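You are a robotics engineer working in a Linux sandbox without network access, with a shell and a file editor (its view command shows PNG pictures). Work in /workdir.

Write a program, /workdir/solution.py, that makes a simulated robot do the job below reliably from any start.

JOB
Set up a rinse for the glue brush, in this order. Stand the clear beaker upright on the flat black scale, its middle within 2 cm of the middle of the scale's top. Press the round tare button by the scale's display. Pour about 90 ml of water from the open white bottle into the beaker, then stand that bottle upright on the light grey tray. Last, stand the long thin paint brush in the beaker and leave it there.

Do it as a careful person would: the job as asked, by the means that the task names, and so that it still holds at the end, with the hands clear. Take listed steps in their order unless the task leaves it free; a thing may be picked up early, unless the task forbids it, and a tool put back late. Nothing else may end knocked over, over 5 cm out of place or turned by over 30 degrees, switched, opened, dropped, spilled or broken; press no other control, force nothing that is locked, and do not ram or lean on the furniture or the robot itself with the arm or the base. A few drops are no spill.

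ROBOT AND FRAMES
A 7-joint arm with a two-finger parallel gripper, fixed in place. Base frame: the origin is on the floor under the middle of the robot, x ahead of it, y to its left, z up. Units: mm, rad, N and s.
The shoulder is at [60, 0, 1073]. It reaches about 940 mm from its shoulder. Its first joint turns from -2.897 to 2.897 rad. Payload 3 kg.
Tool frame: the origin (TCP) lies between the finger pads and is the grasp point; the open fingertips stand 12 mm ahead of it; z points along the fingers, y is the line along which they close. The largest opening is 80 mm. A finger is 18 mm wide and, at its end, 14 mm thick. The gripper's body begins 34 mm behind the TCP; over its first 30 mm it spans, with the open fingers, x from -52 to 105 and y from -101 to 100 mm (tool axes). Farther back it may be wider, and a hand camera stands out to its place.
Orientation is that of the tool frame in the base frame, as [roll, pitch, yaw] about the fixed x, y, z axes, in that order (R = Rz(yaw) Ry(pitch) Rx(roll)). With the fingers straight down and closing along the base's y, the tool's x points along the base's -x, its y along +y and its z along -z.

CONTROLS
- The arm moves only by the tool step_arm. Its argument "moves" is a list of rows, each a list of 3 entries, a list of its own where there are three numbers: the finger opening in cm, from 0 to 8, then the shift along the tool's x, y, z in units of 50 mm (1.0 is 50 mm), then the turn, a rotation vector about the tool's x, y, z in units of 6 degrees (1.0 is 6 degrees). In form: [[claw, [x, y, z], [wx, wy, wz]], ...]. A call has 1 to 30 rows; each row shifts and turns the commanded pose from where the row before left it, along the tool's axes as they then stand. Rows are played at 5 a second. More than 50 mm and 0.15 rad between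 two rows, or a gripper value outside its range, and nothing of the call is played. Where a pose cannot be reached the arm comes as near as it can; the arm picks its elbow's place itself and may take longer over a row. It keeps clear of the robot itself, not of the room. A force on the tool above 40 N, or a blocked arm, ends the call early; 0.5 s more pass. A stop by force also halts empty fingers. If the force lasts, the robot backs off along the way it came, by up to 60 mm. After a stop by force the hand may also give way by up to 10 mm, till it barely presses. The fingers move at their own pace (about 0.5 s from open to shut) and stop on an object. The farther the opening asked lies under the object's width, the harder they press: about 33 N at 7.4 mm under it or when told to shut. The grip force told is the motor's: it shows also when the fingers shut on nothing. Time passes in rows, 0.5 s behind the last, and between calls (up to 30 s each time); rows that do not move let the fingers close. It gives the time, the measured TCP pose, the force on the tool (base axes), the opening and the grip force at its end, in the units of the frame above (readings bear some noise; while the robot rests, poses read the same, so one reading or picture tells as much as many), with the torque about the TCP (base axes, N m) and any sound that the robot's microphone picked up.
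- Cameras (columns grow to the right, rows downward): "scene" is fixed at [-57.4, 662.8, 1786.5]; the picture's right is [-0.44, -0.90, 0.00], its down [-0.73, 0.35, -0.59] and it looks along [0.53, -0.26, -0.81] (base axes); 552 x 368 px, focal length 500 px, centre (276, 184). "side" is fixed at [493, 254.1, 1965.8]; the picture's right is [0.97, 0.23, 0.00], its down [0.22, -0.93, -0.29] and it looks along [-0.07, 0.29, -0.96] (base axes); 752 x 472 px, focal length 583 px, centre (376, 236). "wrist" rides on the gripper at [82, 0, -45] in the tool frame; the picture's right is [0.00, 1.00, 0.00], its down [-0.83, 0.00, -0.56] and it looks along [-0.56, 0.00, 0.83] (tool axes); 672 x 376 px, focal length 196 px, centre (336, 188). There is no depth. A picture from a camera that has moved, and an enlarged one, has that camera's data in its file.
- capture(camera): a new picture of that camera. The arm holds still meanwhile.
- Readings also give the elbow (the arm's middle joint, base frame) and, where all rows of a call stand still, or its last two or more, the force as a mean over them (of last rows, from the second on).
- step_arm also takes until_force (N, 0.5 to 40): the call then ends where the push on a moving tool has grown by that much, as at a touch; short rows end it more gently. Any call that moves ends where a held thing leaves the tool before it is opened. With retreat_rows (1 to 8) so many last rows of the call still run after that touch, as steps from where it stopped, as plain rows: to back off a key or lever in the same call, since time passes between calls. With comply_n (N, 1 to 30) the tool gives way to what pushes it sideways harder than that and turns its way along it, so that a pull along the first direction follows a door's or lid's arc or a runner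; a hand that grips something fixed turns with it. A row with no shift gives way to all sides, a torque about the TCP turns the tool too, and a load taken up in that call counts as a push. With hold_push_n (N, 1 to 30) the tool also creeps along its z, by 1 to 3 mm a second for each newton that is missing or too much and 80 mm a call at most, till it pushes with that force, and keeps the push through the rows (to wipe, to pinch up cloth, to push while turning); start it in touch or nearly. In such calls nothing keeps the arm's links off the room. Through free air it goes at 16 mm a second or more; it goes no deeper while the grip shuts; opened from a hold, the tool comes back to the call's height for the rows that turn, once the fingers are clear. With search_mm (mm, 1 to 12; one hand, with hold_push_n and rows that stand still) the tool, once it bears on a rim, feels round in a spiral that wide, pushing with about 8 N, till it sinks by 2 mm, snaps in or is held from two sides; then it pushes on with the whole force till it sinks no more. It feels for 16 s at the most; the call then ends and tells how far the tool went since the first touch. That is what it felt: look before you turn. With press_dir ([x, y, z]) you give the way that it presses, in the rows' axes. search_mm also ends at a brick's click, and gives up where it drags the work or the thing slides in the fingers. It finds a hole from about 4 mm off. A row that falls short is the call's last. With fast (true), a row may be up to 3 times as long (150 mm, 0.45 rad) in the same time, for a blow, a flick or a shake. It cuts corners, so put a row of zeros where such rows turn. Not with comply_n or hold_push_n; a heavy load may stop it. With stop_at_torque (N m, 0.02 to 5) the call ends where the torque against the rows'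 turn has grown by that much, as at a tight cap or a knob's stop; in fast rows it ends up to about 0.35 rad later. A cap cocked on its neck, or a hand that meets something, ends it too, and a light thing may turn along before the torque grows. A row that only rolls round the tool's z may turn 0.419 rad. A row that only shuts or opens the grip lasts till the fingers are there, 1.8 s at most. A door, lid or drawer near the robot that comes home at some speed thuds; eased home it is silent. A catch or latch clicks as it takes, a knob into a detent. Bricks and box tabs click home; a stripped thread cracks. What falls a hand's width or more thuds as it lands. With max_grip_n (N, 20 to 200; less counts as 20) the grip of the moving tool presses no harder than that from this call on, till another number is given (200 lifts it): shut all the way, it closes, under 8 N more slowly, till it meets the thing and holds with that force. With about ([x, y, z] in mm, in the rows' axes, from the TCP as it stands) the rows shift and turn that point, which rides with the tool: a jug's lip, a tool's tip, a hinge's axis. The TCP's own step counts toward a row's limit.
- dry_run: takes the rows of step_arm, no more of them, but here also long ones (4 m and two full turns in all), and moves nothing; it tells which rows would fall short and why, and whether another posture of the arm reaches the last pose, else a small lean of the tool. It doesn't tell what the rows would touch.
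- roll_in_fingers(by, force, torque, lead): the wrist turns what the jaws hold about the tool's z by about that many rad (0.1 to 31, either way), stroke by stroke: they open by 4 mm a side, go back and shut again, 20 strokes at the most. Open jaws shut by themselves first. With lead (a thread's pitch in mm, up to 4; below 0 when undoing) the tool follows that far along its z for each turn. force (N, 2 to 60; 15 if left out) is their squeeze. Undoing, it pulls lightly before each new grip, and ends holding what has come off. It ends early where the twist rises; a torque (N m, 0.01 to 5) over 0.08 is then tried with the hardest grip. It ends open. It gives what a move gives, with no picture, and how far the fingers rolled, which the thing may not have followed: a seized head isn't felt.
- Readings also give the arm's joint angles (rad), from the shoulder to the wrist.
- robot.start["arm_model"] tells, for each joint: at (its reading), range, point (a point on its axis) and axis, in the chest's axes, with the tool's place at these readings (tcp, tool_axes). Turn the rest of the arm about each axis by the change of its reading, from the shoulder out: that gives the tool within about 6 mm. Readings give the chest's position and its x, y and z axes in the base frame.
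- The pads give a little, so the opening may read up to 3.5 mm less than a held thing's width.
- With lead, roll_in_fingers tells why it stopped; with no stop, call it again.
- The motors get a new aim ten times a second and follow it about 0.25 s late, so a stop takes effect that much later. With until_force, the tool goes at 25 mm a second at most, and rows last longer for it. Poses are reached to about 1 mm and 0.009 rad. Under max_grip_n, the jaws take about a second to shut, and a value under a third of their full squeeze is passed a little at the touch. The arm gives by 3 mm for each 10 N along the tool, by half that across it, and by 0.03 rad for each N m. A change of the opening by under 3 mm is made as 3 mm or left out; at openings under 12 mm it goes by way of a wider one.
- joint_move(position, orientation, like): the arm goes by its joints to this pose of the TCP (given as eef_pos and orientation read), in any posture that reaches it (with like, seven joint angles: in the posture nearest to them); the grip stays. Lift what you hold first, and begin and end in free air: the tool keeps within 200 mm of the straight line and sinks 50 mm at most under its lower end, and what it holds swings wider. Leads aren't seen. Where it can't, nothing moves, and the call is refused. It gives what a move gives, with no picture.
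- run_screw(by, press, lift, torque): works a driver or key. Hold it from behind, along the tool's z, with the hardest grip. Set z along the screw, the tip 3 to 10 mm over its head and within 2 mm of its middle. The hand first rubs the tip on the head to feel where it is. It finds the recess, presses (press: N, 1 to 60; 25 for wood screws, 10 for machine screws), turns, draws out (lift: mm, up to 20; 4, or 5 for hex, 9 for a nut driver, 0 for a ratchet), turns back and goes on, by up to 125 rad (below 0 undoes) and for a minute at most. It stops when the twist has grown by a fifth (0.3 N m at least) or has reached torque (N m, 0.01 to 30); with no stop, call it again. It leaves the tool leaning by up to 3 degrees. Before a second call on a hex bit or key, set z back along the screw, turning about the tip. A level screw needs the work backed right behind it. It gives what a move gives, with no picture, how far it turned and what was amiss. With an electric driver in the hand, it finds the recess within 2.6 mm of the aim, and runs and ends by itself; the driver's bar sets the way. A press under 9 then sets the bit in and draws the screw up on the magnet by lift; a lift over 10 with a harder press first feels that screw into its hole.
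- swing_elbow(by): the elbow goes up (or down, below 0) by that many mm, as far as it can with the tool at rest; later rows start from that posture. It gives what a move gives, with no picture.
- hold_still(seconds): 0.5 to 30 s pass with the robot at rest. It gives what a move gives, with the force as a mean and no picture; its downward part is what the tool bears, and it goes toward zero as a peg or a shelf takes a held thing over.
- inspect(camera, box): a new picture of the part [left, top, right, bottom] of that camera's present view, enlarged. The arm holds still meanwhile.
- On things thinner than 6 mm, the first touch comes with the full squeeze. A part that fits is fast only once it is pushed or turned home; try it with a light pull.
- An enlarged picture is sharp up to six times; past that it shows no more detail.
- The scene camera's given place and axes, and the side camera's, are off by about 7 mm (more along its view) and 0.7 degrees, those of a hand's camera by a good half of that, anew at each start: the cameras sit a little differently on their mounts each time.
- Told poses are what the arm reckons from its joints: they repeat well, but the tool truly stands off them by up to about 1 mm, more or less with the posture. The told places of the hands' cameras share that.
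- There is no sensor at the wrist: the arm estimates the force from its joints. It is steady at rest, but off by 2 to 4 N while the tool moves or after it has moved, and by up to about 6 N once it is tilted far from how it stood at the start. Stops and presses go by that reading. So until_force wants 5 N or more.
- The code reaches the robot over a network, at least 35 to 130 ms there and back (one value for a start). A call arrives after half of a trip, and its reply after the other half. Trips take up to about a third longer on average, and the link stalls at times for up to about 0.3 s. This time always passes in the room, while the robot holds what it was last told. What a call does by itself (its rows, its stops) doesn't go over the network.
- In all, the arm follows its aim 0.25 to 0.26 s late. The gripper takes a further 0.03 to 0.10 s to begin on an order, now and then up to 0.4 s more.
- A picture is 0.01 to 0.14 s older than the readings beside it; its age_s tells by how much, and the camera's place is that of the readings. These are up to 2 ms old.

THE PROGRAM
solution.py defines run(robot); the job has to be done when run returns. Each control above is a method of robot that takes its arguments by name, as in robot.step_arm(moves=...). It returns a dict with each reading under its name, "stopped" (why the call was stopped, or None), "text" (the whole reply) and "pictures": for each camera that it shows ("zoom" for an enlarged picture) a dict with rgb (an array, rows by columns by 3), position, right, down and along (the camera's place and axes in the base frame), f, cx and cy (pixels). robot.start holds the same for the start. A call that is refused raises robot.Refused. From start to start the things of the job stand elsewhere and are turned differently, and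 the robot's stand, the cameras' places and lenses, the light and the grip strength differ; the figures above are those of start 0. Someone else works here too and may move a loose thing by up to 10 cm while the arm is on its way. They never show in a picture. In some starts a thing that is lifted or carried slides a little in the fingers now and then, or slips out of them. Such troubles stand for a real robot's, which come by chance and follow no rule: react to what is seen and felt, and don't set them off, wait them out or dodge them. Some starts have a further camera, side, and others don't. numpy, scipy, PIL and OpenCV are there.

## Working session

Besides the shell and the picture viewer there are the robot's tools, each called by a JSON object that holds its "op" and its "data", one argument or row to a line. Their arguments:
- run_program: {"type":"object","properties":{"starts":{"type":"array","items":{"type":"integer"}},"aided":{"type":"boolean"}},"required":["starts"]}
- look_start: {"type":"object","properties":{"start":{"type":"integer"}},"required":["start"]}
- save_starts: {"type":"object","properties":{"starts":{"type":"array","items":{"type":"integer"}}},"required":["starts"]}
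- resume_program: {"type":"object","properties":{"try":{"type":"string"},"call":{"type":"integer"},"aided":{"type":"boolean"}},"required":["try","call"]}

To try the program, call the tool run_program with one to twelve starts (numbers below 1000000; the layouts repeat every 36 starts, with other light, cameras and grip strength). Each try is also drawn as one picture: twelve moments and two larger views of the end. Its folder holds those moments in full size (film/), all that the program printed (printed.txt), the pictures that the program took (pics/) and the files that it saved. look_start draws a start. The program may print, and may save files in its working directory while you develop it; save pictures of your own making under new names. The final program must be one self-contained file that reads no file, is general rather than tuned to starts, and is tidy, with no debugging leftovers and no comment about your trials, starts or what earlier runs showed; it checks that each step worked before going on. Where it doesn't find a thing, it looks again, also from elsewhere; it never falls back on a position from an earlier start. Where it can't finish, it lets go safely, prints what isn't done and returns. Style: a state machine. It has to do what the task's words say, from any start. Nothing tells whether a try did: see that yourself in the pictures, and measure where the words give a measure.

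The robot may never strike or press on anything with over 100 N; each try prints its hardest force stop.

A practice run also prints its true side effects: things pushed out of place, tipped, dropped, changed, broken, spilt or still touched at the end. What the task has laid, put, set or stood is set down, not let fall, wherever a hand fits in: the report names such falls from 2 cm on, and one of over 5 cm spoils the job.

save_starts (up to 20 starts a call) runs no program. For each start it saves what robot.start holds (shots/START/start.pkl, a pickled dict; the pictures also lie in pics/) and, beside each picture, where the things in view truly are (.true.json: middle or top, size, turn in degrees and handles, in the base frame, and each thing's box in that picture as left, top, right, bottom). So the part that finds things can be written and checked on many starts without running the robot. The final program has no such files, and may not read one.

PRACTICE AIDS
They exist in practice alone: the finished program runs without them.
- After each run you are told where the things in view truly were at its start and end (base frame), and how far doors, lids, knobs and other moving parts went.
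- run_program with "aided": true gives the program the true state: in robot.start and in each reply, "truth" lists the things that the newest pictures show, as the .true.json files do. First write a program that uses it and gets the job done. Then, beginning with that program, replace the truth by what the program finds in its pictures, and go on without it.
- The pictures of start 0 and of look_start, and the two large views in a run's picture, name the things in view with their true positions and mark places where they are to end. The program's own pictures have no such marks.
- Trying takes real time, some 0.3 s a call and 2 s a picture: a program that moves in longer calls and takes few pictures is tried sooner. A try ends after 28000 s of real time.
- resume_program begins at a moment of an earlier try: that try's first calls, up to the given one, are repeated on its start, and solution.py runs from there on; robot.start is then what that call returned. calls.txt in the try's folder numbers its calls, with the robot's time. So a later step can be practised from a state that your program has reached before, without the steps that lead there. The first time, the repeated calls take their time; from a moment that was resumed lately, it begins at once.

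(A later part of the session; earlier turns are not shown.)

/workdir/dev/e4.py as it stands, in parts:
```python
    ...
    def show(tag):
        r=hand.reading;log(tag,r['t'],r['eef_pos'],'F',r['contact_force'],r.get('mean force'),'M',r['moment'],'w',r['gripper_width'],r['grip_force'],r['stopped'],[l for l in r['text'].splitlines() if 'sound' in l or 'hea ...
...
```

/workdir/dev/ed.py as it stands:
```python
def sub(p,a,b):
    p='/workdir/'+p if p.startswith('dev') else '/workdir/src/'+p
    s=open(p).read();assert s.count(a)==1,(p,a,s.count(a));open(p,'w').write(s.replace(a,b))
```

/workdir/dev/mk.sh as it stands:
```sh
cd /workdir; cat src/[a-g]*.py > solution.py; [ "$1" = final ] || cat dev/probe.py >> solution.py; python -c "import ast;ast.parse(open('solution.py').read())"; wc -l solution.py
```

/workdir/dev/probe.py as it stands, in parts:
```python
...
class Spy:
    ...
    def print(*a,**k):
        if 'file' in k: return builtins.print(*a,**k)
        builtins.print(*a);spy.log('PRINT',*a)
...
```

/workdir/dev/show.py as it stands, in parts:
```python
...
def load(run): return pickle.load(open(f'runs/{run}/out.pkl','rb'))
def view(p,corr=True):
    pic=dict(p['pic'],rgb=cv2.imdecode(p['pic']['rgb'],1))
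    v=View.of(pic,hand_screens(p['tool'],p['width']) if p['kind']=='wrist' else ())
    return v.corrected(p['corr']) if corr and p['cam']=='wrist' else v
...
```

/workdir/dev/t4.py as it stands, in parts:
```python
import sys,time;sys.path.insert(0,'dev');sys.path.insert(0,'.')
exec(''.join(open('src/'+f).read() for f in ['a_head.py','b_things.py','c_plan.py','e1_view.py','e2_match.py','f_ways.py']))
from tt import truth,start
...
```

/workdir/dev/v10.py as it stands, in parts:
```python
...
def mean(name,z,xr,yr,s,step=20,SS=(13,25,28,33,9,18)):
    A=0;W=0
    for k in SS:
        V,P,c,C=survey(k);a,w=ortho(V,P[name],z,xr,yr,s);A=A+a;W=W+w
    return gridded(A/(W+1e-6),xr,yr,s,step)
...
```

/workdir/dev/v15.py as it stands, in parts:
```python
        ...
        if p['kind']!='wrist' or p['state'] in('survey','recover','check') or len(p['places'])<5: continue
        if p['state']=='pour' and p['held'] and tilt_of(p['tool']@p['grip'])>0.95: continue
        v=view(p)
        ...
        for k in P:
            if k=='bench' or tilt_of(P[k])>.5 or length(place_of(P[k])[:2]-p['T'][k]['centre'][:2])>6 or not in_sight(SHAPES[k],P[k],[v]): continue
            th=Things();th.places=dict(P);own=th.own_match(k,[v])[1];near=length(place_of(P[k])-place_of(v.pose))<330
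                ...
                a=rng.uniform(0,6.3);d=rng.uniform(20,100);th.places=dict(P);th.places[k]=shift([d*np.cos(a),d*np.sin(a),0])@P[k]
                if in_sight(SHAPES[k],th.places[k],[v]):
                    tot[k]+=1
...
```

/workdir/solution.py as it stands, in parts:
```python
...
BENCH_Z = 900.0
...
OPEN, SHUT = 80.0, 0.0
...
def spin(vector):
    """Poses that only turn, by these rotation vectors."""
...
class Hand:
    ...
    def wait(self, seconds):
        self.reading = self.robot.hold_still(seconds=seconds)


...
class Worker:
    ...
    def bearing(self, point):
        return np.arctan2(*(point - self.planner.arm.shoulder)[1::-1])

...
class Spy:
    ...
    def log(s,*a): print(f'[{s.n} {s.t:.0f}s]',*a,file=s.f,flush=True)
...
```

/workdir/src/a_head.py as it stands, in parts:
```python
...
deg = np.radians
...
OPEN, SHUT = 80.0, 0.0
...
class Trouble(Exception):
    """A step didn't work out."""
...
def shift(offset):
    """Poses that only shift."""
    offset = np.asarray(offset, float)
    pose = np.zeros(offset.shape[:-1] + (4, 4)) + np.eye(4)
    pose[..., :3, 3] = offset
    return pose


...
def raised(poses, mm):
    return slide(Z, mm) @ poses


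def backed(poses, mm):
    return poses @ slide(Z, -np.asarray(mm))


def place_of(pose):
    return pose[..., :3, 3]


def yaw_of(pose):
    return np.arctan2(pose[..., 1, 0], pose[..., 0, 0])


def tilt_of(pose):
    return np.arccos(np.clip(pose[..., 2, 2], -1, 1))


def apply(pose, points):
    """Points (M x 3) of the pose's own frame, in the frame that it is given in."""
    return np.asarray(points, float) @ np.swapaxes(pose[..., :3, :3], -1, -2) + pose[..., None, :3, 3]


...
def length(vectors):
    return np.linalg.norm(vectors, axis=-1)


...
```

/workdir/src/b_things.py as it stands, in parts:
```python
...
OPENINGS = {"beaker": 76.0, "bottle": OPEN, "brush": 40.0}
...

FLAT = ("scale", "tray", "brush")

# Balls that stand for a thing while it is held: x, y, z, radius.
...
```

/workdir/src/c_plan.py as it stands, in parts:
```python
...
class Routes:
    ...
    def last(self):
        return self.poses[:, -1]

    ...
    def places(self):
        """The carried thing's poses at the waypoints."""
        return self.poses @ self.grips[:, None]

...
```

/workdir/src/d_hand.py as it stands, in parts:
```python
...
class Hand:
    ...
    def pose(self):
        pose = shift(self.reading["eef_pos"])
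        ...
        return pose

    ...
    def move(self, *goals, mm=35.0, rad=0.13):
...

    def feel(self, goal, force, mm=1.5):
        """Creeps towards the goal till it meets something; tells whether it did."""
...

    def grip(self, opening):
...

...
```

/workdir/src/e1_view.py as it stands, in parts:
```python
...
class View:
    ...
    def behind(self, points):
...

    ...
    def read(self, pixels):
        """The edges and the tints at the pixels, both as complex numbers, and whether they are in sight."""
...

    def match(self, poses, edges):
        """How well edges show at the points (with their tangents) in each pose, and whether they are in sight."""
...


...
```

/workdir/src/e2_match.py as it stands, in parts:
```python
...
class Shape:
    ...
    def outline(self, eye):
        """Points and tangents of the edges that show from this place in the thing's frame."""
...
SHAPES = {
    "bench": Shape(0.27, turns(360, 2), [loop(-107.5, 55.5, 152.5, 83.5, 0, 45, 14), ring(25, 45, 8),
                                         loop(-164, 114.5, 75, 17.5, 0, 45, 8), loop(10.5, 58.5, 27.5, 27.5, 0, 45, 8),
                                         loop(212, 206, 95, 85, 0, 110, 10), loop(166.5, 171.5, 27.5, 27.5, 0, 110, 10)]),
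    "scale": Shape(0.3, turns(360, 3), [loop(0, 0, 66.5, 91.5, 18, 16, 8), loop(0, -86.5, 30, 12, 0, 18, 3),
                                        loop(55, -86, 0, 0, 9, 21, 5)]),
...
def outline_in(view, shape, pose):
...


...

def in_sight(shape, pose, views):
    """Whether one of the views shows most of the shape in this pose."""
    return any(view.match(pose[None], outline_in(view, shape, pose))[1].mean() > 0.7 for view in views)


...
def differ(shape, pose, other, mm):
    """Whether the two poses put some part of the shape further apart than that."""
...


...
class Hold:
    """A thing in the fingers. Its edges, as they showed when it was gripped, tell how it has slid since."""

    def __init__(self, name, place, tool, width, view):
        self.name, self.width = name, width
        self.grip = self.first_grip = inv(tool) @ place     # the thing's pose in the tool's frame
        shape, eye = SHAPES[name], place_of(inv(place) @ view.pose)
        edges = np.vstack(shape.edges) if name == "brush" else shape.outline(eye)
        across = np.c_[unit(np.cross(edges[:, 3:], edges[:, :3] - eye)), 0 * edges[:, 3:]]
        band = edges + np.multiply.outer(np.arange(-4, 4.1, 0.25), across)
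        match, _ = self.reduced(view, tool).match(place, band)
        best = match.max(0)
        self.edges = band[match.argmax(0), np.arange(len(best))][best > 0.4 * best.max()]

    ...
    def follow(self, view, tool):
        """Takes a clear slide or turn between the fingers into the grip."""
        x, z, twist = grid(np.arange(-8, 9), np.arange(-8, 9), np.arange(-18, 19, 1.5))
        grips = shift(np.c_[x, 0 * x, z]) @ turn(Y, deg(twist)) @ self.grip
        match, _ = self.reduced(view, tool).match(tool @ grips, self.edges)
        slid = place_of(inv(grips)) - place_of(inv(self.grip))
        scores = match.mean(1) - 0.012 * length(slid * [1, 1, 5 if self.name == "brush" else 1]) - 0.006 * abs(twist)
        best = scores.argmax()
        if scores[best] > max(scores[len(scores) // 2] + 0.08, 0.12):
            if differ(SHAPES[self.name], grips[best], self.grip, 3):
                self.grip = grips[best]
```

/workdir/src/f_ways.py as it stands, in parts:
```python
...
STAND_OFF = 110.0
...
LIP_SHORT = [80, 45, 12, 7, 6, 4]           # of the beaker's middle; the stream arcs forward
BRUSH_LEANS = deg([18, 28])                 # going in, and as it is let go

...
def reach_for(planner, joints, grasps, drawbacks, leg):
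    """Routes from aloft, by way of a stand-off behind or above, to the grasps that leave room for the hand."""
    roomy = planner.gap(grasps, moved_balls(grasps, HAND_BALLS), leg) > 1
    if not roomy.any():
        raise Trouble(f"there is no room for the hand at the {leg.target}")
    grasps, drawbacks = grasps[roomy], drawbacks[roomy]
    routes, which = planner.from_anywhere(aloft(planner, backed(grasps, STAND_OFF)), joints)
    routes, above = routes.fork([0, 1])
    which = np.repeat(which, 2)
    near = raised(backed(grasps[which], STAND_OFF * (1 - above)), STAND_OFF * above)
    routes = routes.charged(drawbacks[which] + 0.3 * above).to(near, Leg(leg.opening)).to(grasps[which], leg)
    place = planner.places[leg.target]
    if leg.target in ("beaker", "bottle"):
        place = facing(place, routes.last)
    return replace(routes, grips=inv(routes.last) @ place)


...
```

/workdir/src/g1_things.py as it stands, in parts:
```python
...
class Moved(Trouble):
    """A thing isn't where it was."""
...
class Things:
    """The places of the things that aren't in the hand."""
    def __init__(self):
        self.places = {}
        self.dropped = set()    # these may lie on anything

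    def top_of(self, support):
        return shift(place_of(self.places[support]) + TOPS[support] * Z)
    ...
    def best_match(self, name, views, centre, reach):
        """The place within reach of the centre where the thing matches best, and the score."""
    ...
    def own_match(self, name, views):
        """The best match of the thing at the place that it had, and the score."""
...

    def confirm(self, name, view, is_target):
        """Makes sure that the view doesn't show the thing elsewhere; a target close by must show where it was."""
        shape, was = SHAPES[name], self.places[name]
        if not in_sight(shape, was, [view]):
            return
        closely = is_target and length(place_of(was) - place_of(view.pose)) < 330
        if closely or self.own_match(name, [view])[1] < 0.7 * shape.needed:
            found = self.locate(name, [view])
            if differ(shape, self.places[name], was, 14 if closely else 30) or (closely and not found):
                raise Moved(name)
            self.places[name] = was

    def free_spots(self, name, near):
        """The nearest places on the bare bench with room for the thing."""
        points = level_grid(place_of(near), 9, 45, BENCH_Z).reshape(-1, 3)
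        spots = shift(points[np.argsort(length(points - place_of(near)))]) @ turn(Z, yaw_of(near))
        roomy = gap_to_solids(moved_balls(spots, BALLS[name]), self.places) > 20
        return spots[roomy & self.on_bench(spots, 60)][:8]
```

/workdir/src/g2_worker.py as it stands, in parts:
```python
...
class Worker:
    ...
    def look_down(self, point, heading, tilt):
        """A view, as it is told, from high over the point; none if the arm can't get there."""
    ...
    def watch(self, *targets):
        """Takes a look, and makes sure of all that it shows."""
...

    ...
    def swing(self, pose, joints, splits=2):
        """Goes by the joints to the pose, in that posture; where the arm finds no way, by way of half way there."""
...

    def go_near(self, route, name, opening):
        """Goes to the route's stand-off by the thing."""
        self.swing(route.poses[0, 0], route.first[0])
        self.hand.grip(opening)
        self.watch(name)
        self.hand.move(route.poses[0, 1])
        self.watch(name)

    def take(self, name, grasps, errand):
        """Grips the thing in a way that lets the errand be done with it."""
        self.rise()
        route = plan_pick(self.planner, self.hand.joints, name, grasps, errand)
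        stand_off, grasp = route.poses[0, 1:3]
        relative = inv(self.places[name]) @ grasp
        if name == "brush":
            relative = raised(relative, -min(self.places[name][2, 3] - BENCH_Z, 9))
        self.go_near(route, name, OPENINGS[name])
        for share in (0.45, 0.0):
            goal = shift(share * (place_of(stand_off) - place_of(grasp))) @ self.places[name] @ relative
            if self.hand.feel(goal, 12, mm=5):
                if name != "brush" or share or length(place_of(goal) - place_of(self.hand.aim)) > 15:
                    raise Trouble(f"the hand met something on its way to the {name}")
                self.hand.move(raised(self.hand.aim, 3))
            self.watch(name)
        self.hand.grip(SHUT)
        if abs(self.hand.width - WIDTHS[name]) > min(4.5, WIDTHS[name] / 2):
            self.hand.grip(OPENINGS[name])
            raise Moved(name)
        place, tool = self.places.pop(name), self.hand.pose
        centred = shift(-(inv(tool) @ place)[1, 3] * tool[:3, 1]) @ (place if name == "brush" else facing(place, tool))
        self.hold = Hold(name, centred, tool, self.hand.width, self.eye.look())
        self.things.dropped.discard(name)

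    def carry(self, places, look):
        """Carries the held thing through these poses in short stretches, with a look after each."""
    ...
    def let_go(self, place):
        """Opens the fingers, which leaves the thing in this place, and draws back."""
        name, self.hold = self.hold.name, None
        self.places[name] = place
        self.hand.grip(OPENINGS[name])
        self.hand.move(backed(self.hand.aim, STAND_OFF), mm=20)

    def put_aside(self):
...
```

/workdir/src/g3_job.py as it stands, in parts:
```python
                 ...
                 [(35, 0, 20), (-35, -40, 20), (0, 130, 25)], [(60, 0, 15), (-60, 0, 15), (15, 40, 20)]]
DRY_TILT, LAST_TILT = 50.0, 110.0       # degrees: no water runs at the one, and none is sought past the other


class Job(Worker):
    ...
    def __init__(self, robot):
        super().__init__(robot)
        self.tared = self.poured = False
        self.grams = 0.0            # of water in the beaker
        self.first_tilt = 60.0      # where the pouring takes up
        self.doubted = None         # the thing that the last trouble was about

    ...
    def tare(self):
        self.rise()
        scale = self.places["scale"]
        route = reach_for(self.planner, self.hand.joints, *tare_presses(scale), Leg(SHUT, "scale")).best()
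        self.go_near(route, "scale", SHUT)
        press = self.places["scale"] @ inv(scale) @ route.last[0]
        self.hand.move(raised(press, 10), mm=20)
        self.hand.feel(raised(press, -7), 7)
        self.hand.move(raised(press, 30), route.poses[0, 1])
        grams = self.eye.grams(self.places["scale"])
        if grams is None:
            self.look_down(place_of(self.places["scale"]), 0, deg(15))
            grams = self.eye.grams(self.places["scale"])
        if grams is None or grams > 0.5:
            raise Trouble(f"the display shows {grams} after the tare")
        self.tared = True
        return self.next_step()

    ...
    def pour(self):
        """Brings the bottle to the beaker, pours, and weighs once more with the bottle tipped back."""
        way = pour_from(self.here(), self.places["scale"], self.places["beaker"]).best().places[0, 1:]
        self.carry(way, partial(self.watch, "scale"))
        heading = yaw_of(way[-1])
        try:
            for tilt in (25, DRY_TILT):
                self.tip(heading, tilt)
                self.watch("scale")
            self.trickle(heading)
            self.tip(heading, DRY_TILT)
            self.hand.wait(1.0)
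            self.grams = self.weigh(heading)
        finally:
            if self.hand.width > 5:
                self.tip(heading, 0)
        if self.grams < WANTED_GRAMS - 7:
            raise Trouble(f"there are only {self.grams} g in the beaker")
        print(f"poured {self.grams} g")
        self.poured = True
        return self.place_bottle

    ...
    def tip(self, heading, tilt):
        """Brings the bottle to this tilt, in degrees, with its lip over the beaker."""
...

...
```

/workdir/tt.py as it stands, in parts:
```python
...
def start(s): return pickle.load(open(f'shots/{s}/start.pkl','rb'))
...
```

```bash
cd /workdir && grep -H "TRUTH MOVED" runs/*/log.txt | cut -c1-160 | head -40
cat > dev/v17.py <<'E'
"""own score, offset of the own match, and rival score for things at their true places, in single views"""
exec(open('dev/show.py').read())
R=[]
for run in sys.argv[1:]:
    for p in load(run):
        if p['kind']!='wrist' or p['state'] in('survey','recover','check') or len(p['places'])<5: continue
        if p['state']=='pour' and p['held'] and tilt_of(p['tool']@p['grip'])>1.13: continue
        v=view(p)
        if p['held']: v=v.behind(apply(p['tool']@p['grip'],SHAPES[p['held']].hull))
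        P={k:T for k,T in p['places'].items() if k!=p['held']}
        for k in P:
            if k=='bench' or tilt_of(P[k])>.5 or length(place_of(P[k])[:2]-p['T'][k]['centre'][:2])>4: continue
            sh=SHAPES[k];share=v.match(P[k][None],outline_in(v,sh,P[k]))[1].mean()
            if share<.45: continue
            th=Things();th.places=dict(P);pose,own=th.own_match(k,[v]);d=length(place_of(P[k])-place_of(v.pose))
            off=length(apply(pose,sh.points)-apply(P[k],sh.points)).max();rs=ro=0
            if own<(1.6 if d<330 else .7)*sh.needed:
                if k=='beaker': th.dropped.add(k)
                rv,rs=th.best_match(k,[v],place_of(P[k]),130);ro=length(apply(rv,sh.points)-apply(P[k],sh.points)).max()
            R.append((run,p['n'],p['state'],k,d,share,own,off,rs,ro))
pickle.dump(R,open(f'dev/v17_{sys.argv[1]}.pkl','wb'))
E
(python dev/v17.py 018_start0 018_start13 018_start14 018_start28 018_start30 018_start27 &  python dev/v17.py 016_start1 016_start4 016_start21 018_start9 018_start32 016_start32; wait)
cat > dev/v18.py <<'E'
import pickle,glob,numpy as np
np.set_printoptions(precision=2,suppress=True,linewidth=200)
R=sum([pickle.load(open(f,'rb')) for f in glob.glob('dev/v17_*.pkl')],[])
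N=dict(scale=.3,tray=.2,bottle=.2,brush=.15,beaker=.2)
for k in N:
  for lo,hi in((.45,.7),(.7,1.1)):
    r=[x for x in R if x[3]==k and x[4]<330 and lo<=x[5]<hi]
    if r: print(k,lo,len(r),'own',np.percentile([x[6] for x in r],[0,2,10,50]),'off',np.percentile([x[7] for x in r],[50,90,98,100]))
for x in R:
    if x[9]>14 and x[8]>max(N[x[3]],1.3*x[6]): print(*[round(float(q),2) if isinstance(q,(float,np.floating)) else q for q in x])
E
python dev/v18.py
```

```text
runs/011_start4/log.txt:[54 118s] TRUTH MOVED bottle [433.0, 252.0, 974.0] -142.0 -> [433.0, 257.0, 975.0] -143.0 tilt 3
runs/011_start4/log.txt:[56 121s] TRUTH MOVED bottle [433.0, 258.0, 975.0] -143.0 -> [433.0, 254.0, 974.0] -143.0 tilt 0
runs/011_start4/log.txt:[70 152s] TRUTH MOVED bottle [433.0, 254.0, 974.0] -143.0 -> [434.0, 263.0, 976.0] -143.0 tilt 6
runs/011_start4/log.txt:[72 155s] TRUTH MOVED bottle [434.0, 263.0, 976.0] -143.0 -> [434.0, 254.0, 974.0] -143.0 tilt 0
runs/011_start4/log.txt:[86 186s] TRUTH MOVED bottle [434.0, 254.0, 974.0] -143.0 -> [433.0, 259.0, 975.0] -143.0 tilt 4
runs/011_start4/log.txt:[88 188s] TRUTH MOVED bottle [434.0, 259.0, 975.0] -143.0 -> [434.0, 254.0, 974.0] -143.0 tilt 0
runs/011_start4/log.txt:[102 218s] TRUTH MOVED bottle [434.0, 254.0, 974.0] -143.0 -> [434.0, 262.0, 976.0] -144.0 tilt 6
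runs/011_start4/log.txt:[104 221s] TRUTH MOVED bottle [434.0, 262.0, 976.0] -144.0 -> [434.0, 254.0, 974.0] -143.0 tilt 0
runs/011_start4/log.txt:[118 254s] TRUTH MOVED bottle [434.0, 254.0, 974.0] -143.0 -> [435.0, 260.0, 975.0] -143.0 tilt 4
runs/011_start4/log.txt:[120 257s] TRUTH MOVED bottle [435.0, 261.0, 975.0] -143.0 -> [434.0, 255.0, 974.0] -143.0 tilt 0
runs/011_start4/log.txt:[134 292s] TRUTH MOVED bottle [434.0, 255.0, 974.0] -143.0 -> [434.0, 260.0, 975.0] -143.0 tilt 4
runs/011_start4/log.txt:[135 294s] TRUTH MOVED bottle [434.0, 260.0, 975.0] -143.0 -> [434.0, 255.0, 974.0] -143.0 tilt 0
runs/015_start1/log.txt:[62 133s] TRUTH MOVED beaker [666.0, 342.0, 956.0] 38.0 -> [670.0, 342.0, 956.0] 40.0 tilt 0
runs/015_start1/log.txt:[62 133s] TRUTH MOVED scale [667.0, 343.0, 909.0] -12.0 -> [672.0, 343.0, 909.0] -9.0 tilt 0
runs/018_start0/log.txt:[62 130s] TRUTH MOVED beaker [653.0, 418.0, 956.0] 85.0 -> [631.0, 369.0, 956.0] 84.0 tilt 0
runs/018_start0/log.txt:[63 130s] TRUTH MOVED beaker [631.0, 369.0, 956.0] 84.0 -> [629.0, 366.0, 956.0] 84.0 tilt 0
runs/018_start27/log.txt:[254 365s] TRUTH MOVED brush [173.0, 524.0, 905.0] 169.0 -> [209.0, 461.0, 905.0] 178.0 tilt 36
runs/018_start30/log.txt:[250 302s] TRUTH MOVED beaker [723.0, 352.0, 956.0] -31.0 -> [725.0, 349.0, 956.0] -31.0 tilt 0
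runs/018_start30/log.txt:[251 304s] TRUTH MOVED beaker [725.0, 349.0, 956.0] -31.0 -> [727.0, 344.0, 956.0] -31.0 tilt 0
scale 0.45 80 own [0.36 0.42 0.48 0.58] off [1.28 2.43 3.6  4.02]
scale 0.7 212 own [0.49 0.56 0.59 0.66] off [0.98 1.9  2.65 4.22]
tray 0.45 40 own [0.22 0.22 0.23 0.3 ] off [ 2.33  4.75  7.91 10.35]
tray 0.7 85 own [0.15 0.16 0.22 0.29] off [2.17 4.58 5.4  7.27]
bottle 0.45 12 own [0.23 0.25 0.3  0.37] off [1.68 4.39 4.71 4.76]
bottle 0.7 72 own [0.16 0.18 0.28 0.42] off [1.09 2.98 4.1  4.51]
brush 0.45 8 own [0.08 0.09 0.11 0.19] off [2.96 5.22 6.21 6.46]
brush 0.7 67 own [0.14 0.15 0.2  0.29] off [ 1.93  4.25  9.68 10.71]
beaker 0.45 25 own [0.17 0.19 0.21 0.29] off [1.52 3.63 3.72 3.75]
beaker 0.7 235 own [0.15 0.16 0.24 0.36] off [1.5  3.29 4.01 5.7 ]
018_start13 249 place_brush beaker 277.03 0.93 0.28 0.5 0.43 157.07
018_start14 64 take_beaker beaker 119.86 1.0 0.15 1.12 0.27 130.36
018_start14 83 take_beaker beaker 120.57 1.0 0.15 1.8 0.27 130.21
018_start14 100 take_beaker beaker 164.17 1.0 0.21 2.0 0.3 127.76
018_start14 102 take_beaker beaker 120.46 1.0 0.16 1.25 0.28 130.06
018_start14 119 take_beaker beaker 164.28 1.0 0.21 1.35 0.29 128.02
018_start14 121 take_beaker beaker 120.97 1.0 0.15 3.05 0.27 131.08
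018_start14 140 take_beaker beaker 120.37 1.0 0.15 2.15 0.28 130.57
018_start14 159 take_beaker beaker 120.22 1.0 0.15 3.81 0.26 131.7
018_start28 228 place_brush beaker 234.15 0.6 0.21 3.61 0.36 150.78
018_start30 159 place_bottle beaker 248.88 0.66 0.24 2.83 0.38 141.94
018_start30 229 place_brush beaker 220.98 0.46 0.17 1.68 0.27 143.91
018_start27 25 take_beaker beaker 171.46 1.0 0.26 0.79 0.37 180.08
018_start27 27 take_beaker beaker 128.13 1.0 0.16 2.02 0.27 241.04
018_start27 109 take_bottle beaker 270.44 0.46 0.21 0.75 0.45 153.93
016_start1 235 place_brush beaker 272.8 0.91 0.25 0.9 0.41 145.92
016_start4 310 place_brush beaker 241.1 0.81 0.3 2.55 0.42 155.14
```

```bash
cd /workdir && cat > /tmp/e1.py <<'E'
exec(open('dev/ed.py').read())
sub('b_things.py','FLAT = ("scale", "tray", "brush")\n','FLAT, ROUND = ("scale", "tray", "brush"), ("beaker", "bottle")\n')
sub('f_ways.py','if leg.target in ("beaker", "bottle"):','if leg.target in ROUND:')
sub('f_ways.py','BRUSH_LEANS = deg([18, 28]) ','BRUSH_LEANS = deg([18, 25]) ')
sub('e2_match.py','''def in_sight(shape, pose, views):
    """Whether one of the views shows most of the shape in this pose."""
    return any(view.match(pose[None], outline_in(view, shape, pose))[1].mean() > 0.7 for view in views)
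''','''def in_sight(shape, pose, view):
    """Whether the view shows most of the shape in this pose."""
    return view.match(pose[None], outline_in(view, shape, pose))[1].mean() > 0.55
''')
sub('e2_match.py','''    """A thing in the fingers. Its edges, as they showed when it was gripped, tell how it has slid since."""
''','''    """A thing in the fingers. A vessel's edges, as they showed when it was gripped, tell how it has slid since."""
''')
sub('e2_match.py','''        shape, eye = SHAPES[name], place_of(inv(place) @ view.pose)
        edges = np.vstack(shape.edges) if name == "brush" else shape.outline(eye)
''','''        eye = place_of(inv(place) @ view.pose)
        edges = SHAPES[name].outline(eye)
''')
sub('e2_match.py','''        """Takes a clear slide or turn between the fingers into the grip."""
''','''        """Takes a clear slide or turn between the fingers into the grip."""
        if self.name not in ROUND or len(self.edges) < 10:
            return
''')
sub('e2_match.py','''0.012 * length(slid * [1, 1, 5 if self.name == "brush" else 1]) - 0.006''','''0.012 * length(slid) - 0.006''')
sub('g1_things.py','''        self.dropped = set()    # these may lie on anything
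''','''        self.dropped = set()    # these may lie on anything
        self.alarms = Counter()
''')
s=open('src/g1_things.py').read()
a=s.index('    def confirm(');b=s.index('    def free_spots(')
s=s[:a]+'''    def confirm(self, name, view, is_target):
        """Makes sure that the view doesn't show the thing elsewhere; a target close by must show where it was.

        A thing that keeps raising alarms is one that single views misjudge, and is left to the sense of touch.
        """
        shape, was = SHAPES[name], self.places[name]
        if self.alarms[name] > 3 or not in_sight(shape, was, view):
            return
        closely = is_target and length(place_of(was) - place_of(view.pose)) < 330
        place, score = self.own_match(name, [view])
        if score < (1.6 if closely else 0.7) * shape.needed:
            rival, rival_score = self.best_match(name, [view], place_of(was), 115)
            if rival_score > max(shape.needed, 2 * score) and length(place_of(rival) - place_of(was)) < 120:
                place, score = rival, rival_score
        slack = (7 if name in ROUND else 14) if closely else 30
        if differ(shape, place, was, slack) or (closely and score < shape.needed / 2):
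            self.alarms[name] += 1
            raise Moved(name)

'''+s[b:]
open('src/g1_things.py','w').write(s)
sub('g2_worker.py','''    def go_near(self, route, name, opening):
        """Goes to the route's stand-off by the thing."""
        self.swing(route.poses[0, 0], route.first[0])
        self.hand.grip(opening)
        self.watch(name)
        self.hand.move(route.poses[0, 1])
        self.watch(name)
''','''    def go_near(self, route, opening, *targets):
        """Goes to the route's stand-off by the targets."""
        self.swing(route.poses[0, 0], route.first[0])
        self.hand.grip(opening)
        self.watch(*targets)
        self.hand.move(route.poses[0, 1])
        self.watch(*targets)
''')
sub('g2_worker.py','self.go_near(route, name, OPENINGS[name])','self.go_near(route, OPENINGS[name], name)')
sub('g2_worker.py','''        self.hand.move(backed(self.hand.aim, STAND_OFF), mm=20)
''','''        if not self.hand.run([backed(self.hand.aim, STAND_OFF)], 20, 0.13) and self.hand.reading["stopped"]:
            raise Trouble(f"the hand met something as it left the {name}")
''')
sub('g3_job.py','''        self.go_near(route, "scale", SHUT)
        press = self.places["scale"] @ inv(scale) @ route.last[0]
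        self.hand.move(raised(press, 10), mm=20)
        self.hand.feel(raised(press, -7), 7)
        self.hand.move(raised(press, 30), route.poses[0, 1])
        grams = self.eye.grams(self.places["scale"])
        if grams is None:
            self.look_down(place_of(self.places["scale"]), 0, deg(15))
            grams = self.eye.grams(self.places["scale"])
''','''        stand_off, press = route.poses[0, 1:]
        self.go_near(route, SHUT, "scale", "beaker")
        for goal in (shift(0.45 * (place_of(stand_off) - place_of(press))) @ press, raised(press, 10)):
            if self.hand.feel(goal, 12, mm=5):
                raise Trouble("the hand met something on its way to the tare button")
            self.watch("scale", "beaker")
        self.hand.feel(raised(press, -7), 7)
        self.hand.move(raised(press, 30), stand_off)
        grams = self.eye.grams(scale)
        if grams is None:
            self.look_down(place_of(scale), 0, deg(15))
            grams = self.eye.grams(scale)
''')
sub('g3_job.py','''        self.carry(way, partial(self.watch, "scale"))
        heading = yaw_of(way[-1])
        try:
            for tilt in (25, DRY_TILT):
                self.tip(heading, tilt)
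                self.watch("scale")
''','''        watch = partial(self.watch, "scale", "beaker")
        self.carry(way, watch)
        heading = yaw_of(way[-1])
        try:
            for tilt in (25, DRY_TILT, FIRST_TILT):
                self.tip(heading, tilt)
                watch()
''')
sub('g3_job.py','''DRY_TILT, LAST_TILT = 50.0, 110.0       # degrees: no water runs at the one, and none is sought past the other
''','''DRY_TILT, FIRST_TILT, LAST_TILT = 50.0, 60.0, 110.0     # degrees: no water runs at the first, the others bound the pour
''')
sub('g3_job.py','self.first_tilt = 60.0      # where the pouring takes up','self.first_tilt = FIRST_TILT')
E
python /tmp/e1.py && sed -i 's/not in_sight(SHAPES\[k\],P\[k\],\[v\])/not in_sight(SHAPES[k],P[k],v)/; s/if in_sight(SHAPES\[k\],th.places\[k\],\[v\])/if in_sight(SHAPES[k],th.places[k],v)/; s/>0.95: continue/>1.08: continue/' dev/v15.py && sh dev/mk.sh && (python dev/v15.py 018_start0 018_start13 018_start14 018_start28 018_start30 018_start27 > /tmp/a.txt &  python dev/v15.py 016_start1 016_start4 016_start21 018_start9 018_start32 016_start32 > /tmp/b.txt; wait); cat /tmp/a.txt /tmp/b.txt | cut -c1-200
```

```text
1738 solution.py
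miss 018_start14 102 beaker 53 0.16 0.18
miss 018_start28 212 tray 77 0.23 0.12
('beaker', np.False_) 43 [27. 29. 31. 40.]
('beaker', np.True_) 127 [15. 15. 21. 35.]
('bottle', np.False_) 37 [31. 33. 37. 49.]
('bottle', np.True_) 35 [16. 17. 23. 39.]
('brush', np.False_) 66 [15. 15. 16. 21.]
('brush', np.True_) 28 [15. 16. 20. 29.]
('scale', np.False_) 74 [47. 48. 53. 61.]
('scale', np.True_) 120 [49. 56. 58. 64.]
('tray', np.False_) 85 [21. 22. 26. 40.]
('tray', np.True_) 51 [15. 15. 22. 29.]
Counter({'beaker': 1, 'tray': 1}) Counter({'scale': 29, 'beaker': 22, 'tray': 17, 'bottle': 7, 'brush': 5})
miss 018_start32 220 tray 46 0.3 0.19
('beaker', np.False_) 39 [28. 30. 31. 39.]
('beaker', np.True_) 115 [20. 24. 28. 38.]
('bottle', np.False_) 39 [39. 42. 46. 51.]
('bottle', np.True_) 43 [25. 26. 34. 43.]
('brush', np.False_) 80 [ 1.  8. 16. 25.]
('brush', np.True_) 41 [14. 15. 20. 29.]
('scale', np.False_) 65 [46. 54. 57. 63.]
('scale', np.True_) 138 [42. 51. 58. 65.]
('tray', np.False_) 103 [18. 22. 28. 44.]
('tray', np.True_) 58 [19. 20. 23. 30.]
Counter({'tray': 1}) Counter({'scale': 29, 'beaker': 25, 'tray': 17, 'brush': 9, 'bottle': 6})
```

```bash
cd /workdir && ls shots | tr '\n' ' '; cat > dev/sab.py <<'E'
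def SABOTAGE(job,spy):
    kind=KINDS.get(tuple(int(round(v)) for v in spy.start['eef_pos']),'');spy.log('SABOTAGE',kind);done=set()
    C=job.check_hold
    def drop(up=70):
        job.hand.grip(OPEN);job.hand.wait(1.5);job.hand.move(raised(job.hand.aim,up));job.hand.grip(SHUT);spy.log('SABOTAGED');raise Trouble('sabotage')
    def check_hold():
        v=C();n=job.hold.name;p=job.held_place;sc=job.places['scale']
        loc=place_of(inv(sc)@p)
        if n=='beaker' and 'A' in kind and 'A' not in done and p[2,3]>BENCH_Z+30:
            done.add('A');a=job.hand.aim;b=job.bearing(place_of(a));r=np.array([np.cos(b),np.sin(b),0]);piv=shift(place_of(a))
            job.hand.move(raised(a,30),raised(piv@spin(np.cross(r,Z)*deg(48))@inv(piv)@a,5));drop()
        if n=='beaker' and 'B' in kind and 'B' not in done and max(abs(loc[0])-84,abs(loc[1])-110)<25:
            done.add('B');q=loc.copy();i=int(abs(loc[1])-110>abs(loc[0])-84);q[i]=np.sign(q[i])*((84,110)[i]+6);q[1-i]=np.clip(q[1-i],-50,50)
            job.hand.move(shift(apply(sc,[q])[0]-place_of(p))@job.hand.aim);drop()
        if n=='brush' and 'C' in kind and 'C' not in done and max(abs(loc[0])-84,abs(loc[1])-110)<10:
            done.add('C');drop(20)
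        if n=='brush' and 'F' in kind and 'F' not in done and tilt_of(p)>1.0:
            done.add('F');drop(5)
        if n=='bottle' and 'D' in kind and 'D' not in done and job.grams>30:
            done.add('D');job.hold.has_slid=lambda:True
        return v
    job.check_hold=check_hold
E
cat > dev/sabmk.py <<'E'
import sys,pickle
K={}
for a in sys.argv[1:]:
    s,k=a.split(':');st=pickle.load(open(f'shots/{s}/start.pkl','rb'));K[tuple(int(round(v)) for v in st['eef_pos'])]=k
open('solution.py','a').write(f'KINDS={K!r}\n'+open('dev/sab.py').read());print(K)
E
sh dev/mk.sh; python dev/sabmk.py 1:AC 4:BF 13:DC 9:A
```

```text
0 1 10 11 12 13 14 15 16 17 18 19 2 20 21 22 23 24 25 26 27 28 29 3 30 31 32 33 34 35 4 5 6 7 8 9 1738 solution.py
{(371, 96, 1307): 'AC', (536, -47, 1244): 'BF', (86, 501, 1315): 'DC', (465, 48, 1286): 'A'}
```

{"op": "run_program", "data": {
  "starts": [1,4,13,9],
  "aided": true
}}

```text
start 1: the program ran to its end; ended at 347 s after 144 calls; force stops 0; side effects: beaker tipped; picture: runs/019_start1/film.png
truly, at the start (base frame, mm): beaker middle [437.0, 286.0, 938.0], turned 18.0 degrees; bench scale middle [667.0, 343.0, 909.0], turned -12.0 degrees; bench scale tare button middle [703.0, 248.0, 919.0], slid to -0.0 (shut 0.0, open 2.0); rinse water bottle middle [499.0, 199.0, 974.0], turned 9.0 degrees; parts tray middle [335.0, 530.0, 905.0], turned 96.0 degrees; small paint brush middle [58.0, 614.0, 905.0], turned 150.0 degrees; lid middle [552.0, 127.0, 908.0], turned -45.0 degrees
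truly, at the end (base frame, mm): beaker middle [517.0, 334.0, 929.0], turned -53.0 degrees; bench scale middle [667.0, 343.0, 909.0], turned -12.0 degrees; bench scale tare button middle [703.0, 248.0, 919.0], slid to -0.0 (shut 0.0, open 2.0); rinse water bottle middle [499.0, 199.0, 974.0], turned 9.0 degrees; parts tray middle [335.0, 530.0, 905.0], turned 96.0 degrees; small paint brush middle [58.0, 614.0, 905.0], turned 150.0 degrees; lid middle [552.0, 127.0, 908.0], turned -45.0 degrees
truly, parts that move: bench scale tare button slides from 0 (shut) to 2 (open) mm: -0 at the start, -0 to -0 on the way, -0 at the end; purple start button slides from 0 (shut) to 3 (open) mm: -0 at the start, -0 to -0 on the way, -0 at the end; cure time dial turns from 0 (shut) to 110 (open) degrees: 0 at the start, 0 to 0 on the way, 0 at the end; curing drawer slides from 0 (shut) to 115 (open) mm: 0 at the start, 0 to 0 on the way, 0 at the end; red emergency stop button slides from 0 (shut) to 6 (open) mm: 0 at the start, 0 to 0 on the way, 0 at the end; main switch turns from 0 (shut) to 90 (open) degrees: 90 at the start, 90 to 90 on the way, 90 at the end; conveyor switch turns from 0 (shut) to 70 (open) degrees: 0 at the start, 0 to 0 on the way, 0 at the end; blue reset button slides from 0 (shut) to 3 (open) mm: -0 at the start, -0 to -0 on the way, -0 at the end
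place_beaker: sabotage
take_beaker: the beaker isn't where it was
take_beaker: the beaker isn't where it was
take_beaker: the beaker isn't where it was
take_beaker: the beaker isn't where it was
take_beaker: the beaker isn't where it was
take_beaker: the beaker isn't where it was
not done: the beaker on the scale, the tare, the water, the bottle on the tray, the brush in the beaker

start 4: the program ran to its end; ended at 341 s after 123 calls; force stops 0; side effects: beaker is still touched; picture: runs/019_start4/film.png
truly, at the start (base frame, mm): beaker middle [582.0, 453.0, 938.0], turned -14.0 degrees; bench scale middle [702.0, 291.0, 909.0], turned -62.0 degrees; bench scale tare button middle [653.0, 201.0, 919.0], slid to -0.0 (shut 0.0, open 2.0); rinse water bottle middle [433.0, 252.0, 974.0], turned -142.0 degrees; parts tray middle [185.0, 484.0, 905.0], turned 95.0 degrees; small paint brush middle [71.0, 644.0, 905.0], turned 0.0 degrees; lid middle [552.0, 127.0, 908.0], turned -45.0 degrees
truly, at the end (base frame, mm): beaker middle [582.0, 246.0, 1176.0], turned -165.0 degrees; bench scale middle [702.0, 291.0, 909.0], turned -62.0 degrees; bench scale tare button middle [653.0, 201.0, 919.0], slid to -0.0 (shut 0.0, open 2.0); rinse water bottle middle [433.0, 252.0, 974.0], turned -142.0 degrees; parts tray middle [185.0, 484.0, 905.0], turned 95.0 degrees; small paint brush middle [71.0, 644.0, 905.0], turned 0.0 degrees; lid middle [552.0, 127.0, 908.0], turned -45.0 degrees; purple start button middle [622.0, 608.0, 1015.0], slid to -0.0 (shut 0.0, open 3.0)
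truly, parts that move: bench scale tare button slides from 0 (shut) to 2 (open) mm: -0 at the start, -0 to -0 on the way, -0 at the end; purple start button slides from 0 (shut) to 3 (open) mm: -0 at the start, -0 to -0 on the way, -0 at the end; cure time dial turns from 0 (shut) to 110 (open) degrees: 0 at the start, 0 to 0 on the way, 0 at the end; curing drawer slides from 0 (shut) to 115 (open) mm: 0 at the start, 0 to 0 on the way, 0 at the end; red emergency stop button slides from 0 (shut) to 6 (open) mm: 0 at the start, 0 to 0 on the way, 0 at the end; main switch turns from 0 (shut) to 90 (open) degrees: 90 at the start, 90 to 90 on the way, 90 at the end; conveyor switch turns from 0 (shut) to 70 (open) degrees: 0 at the start, 0 to 0 on the way, 0 at the end; blue reset button slides from 0 (shut) to 3 (open) mm: -0 at the start, -0 to -0 on the way, -0 at the end
place_beaker: the arm stopped short (stopped in row 3: the held thing left the tool; the commanded pose is now the measured one)
take_beaker: the hand met something on its way to the beaker
take_beaker: the hand met something on its way to the beaker
take_beaker: the beaker isn't where it was
take_beaker: no clear way was found
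take_beaker: no clear way was found
take_beaker: no clear way was found
not done: the beaker on the scale, the tare, the water, the bottle on the tray, the brush in the beaker

start 13: the program ran to its end; ended at 553 s after 417 calls; force stops 0; side effects: brush was dropped, not set down; picture: runs/019_start13/film.png
truly, at the start (base frame, mm): beaker middle [567.0, 567.0, 938.0], turned 40.0 degrees; bench scale middle [749.0, 264.0, 909.0], turned -2.0 degrees; bench scale tare button middle [800.0, 176.0, 919.0], slid to -0.0 (shut 0.0, open 2.0); rinse water bottle middle [384.0, 486.0, 974.0], turned -27.0 degrees; parts tray middle [307.0, 593.0, 905.0], turned 95.0 degrees; small paint brush middle [126.0, 629.0, 905.0], turned -145.0 degrees
truly, at the end (base frame, mm): beaker middle [745.0, 264.0, 956.0], turned 0.0 degrees; bench scale middle [749.0, 264.0, 909.0], turned -2.0 degrees; bench scale tare button middle [800.0, 176.0, 919.0], slid to -0.0 (shut 0.0, open 2.0); rinse water bottle middle [310.0, 593.0, 981.0], turned -7.0 degrees; parts tray middle [307.0, 593.0, 905.0], turned 95.0 degrees; small paint brush middle [687.0, 269.0, 923.0], turned 123.0 degrees; lid middle [622.0, 128.0, 908.0], turned -45.0 degrees
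truly, parts that move: bench scale tare button slides from 0 (shut) to 2 (open) mm: -0 at the start, -0 to 1.4 on the way, -0 at the end; purple start button slides from 0 (shut) to 3 (open) mm: -0 at the start, -0 to -0 on the way, -0 at the end; red emergency stop button slides from 0 (shut) to 6 (open) mm: 0 at the start, 0 to 0 on the way, 0 at the end; cure time dial turns from 0 (shut) to 110 (open) degrees: 0 at the start, 0 to 0 on the way, 0 at the end; main switch turns from 0 (shut) to 90 (open) degrees: 90 at the start, 90 to 90 on the way, 90 at the end; curing drawer slides from 0 (shut) to 115 (open) mm: -0 at the start, -0 to -0 on the way, -0 at the end; conveyor switch turns from 0 (shut) to 70 (open) degrees: 0 at the start, 0 to 0 on the way, 0 at the end; blue reset button slides from 0 (shut) to 3 (open) mm: -0 at the start, -0 to -0 on the way, -0 at the end
pour: the bottle has slid in the fingers
poured 91.4 g
place_brush: sabotage
take_brush: there is no room for the hand at the brush
take_brush: there is no room for the hand at the brush
take_brush: there is no room for the hand at the brush
take_brush: there is no room for the hand at the brush
take_brush: there is no room for the hand at the brush
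take_brush: there is no room for the hand at the brush
not done: the brush in the beaker

start 9: the program ran to its end; ended at 421 s after 338 calls; force stops 0; side effects: none; picture: runs/019_start9/film.png
truly, at the start (base frame, mm): beaker middle [483.0, 402.0, 938.0], turned -112.0 degrees; bench scale middle [722.0, 402.0, 909.0], turned -53.0 degrees; bench scale tare button middle [686.0, 307.0, 919.0], slid to -0.0 (shut 0.0, open 2.0); rinse water bottle middle [489.0, 207.0, 974.0], turned -146.0 degrees; parts tray middle [341.0, 522.0, 905.0], turned -155.0 degrees; small paint brush middle [110.0, 601.0, 905.0], turned 180.0 degrees; lid middle [552.0, 127.0, 908.0], turned -45.0 degrees
truly, at the end (base frame, mm): beaker middle [720.0, 404.0, 956.0], turned -42.0 degrees; bench scale middle [722.0, 402.0, 909.0], turned -53.0 degrees; bench scale tare button middle [686.0, 307.0, 919.0], slid to -0.0 (shut 0.0, open 2.0); rinse water bottle middle [341.0, 521.0, 981.0], turned -126.0 degrees; parts tray middle [341.0, 522.0, 905.0], turned -155.0 degrees; small paint brush middle [755.0, 396.0, 1018.0], turned 169.0 degrees; lid middle [552.0, 127.0, 908.0], turned -45.0 degrees; purple start button middle [622.0, 608.0, 1015.0], slid to -0.0 (shut 0.0, open 3.0); cure time dial middle [559.0, 672.0, 1019.0], turned to 0.0 degrees (shut 0.0, open 110.0); curing drawer middle [584.0, 633.0, 927.0], slid to 0.0 (shut 0.0, open 115.0)
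truly, parts that move: bench scale tare button slides from 0 (shut) to 2 (open) mm: -0 at the start, -0 to 1.6 on the way, -0 at the end; purple start button slides from 0 (shut) to 3 (open) mm: -0 at the start, -0 to -0 on the way, -0 at the end; cure time dial turns from 0 (shut) to 110 (open) degrees: 0 at the start, 0 to 0 on the way, 0 at the end; curing drawer slides from 0 (shut) to 115 (open) mm: 0 at the start, 0 to 0 on the way, 0 at the end; red emergency stop button slides from 0 (shut) to 6 (open) mm: 0 at the start, 0 to 0 on the way, 0 at the end; main switch turns from 0 (shut) to 90 (open) degrees: 90 at the start, 90 to 90 on the way, 90 at the end; conveyor switch turns from 0 (shut) to 70 (open) degrees: 0 at the start, 0 to 0 on the way, 0 at the end; blue reset button slides from 0 (shut) to 3 (open) mm: -0 at the start, -0 to -0 on the way, -0 at the end
place_beaker: sabotage
take_beaker: the beaker isn't where it was
poured 90.4 g
all done
```

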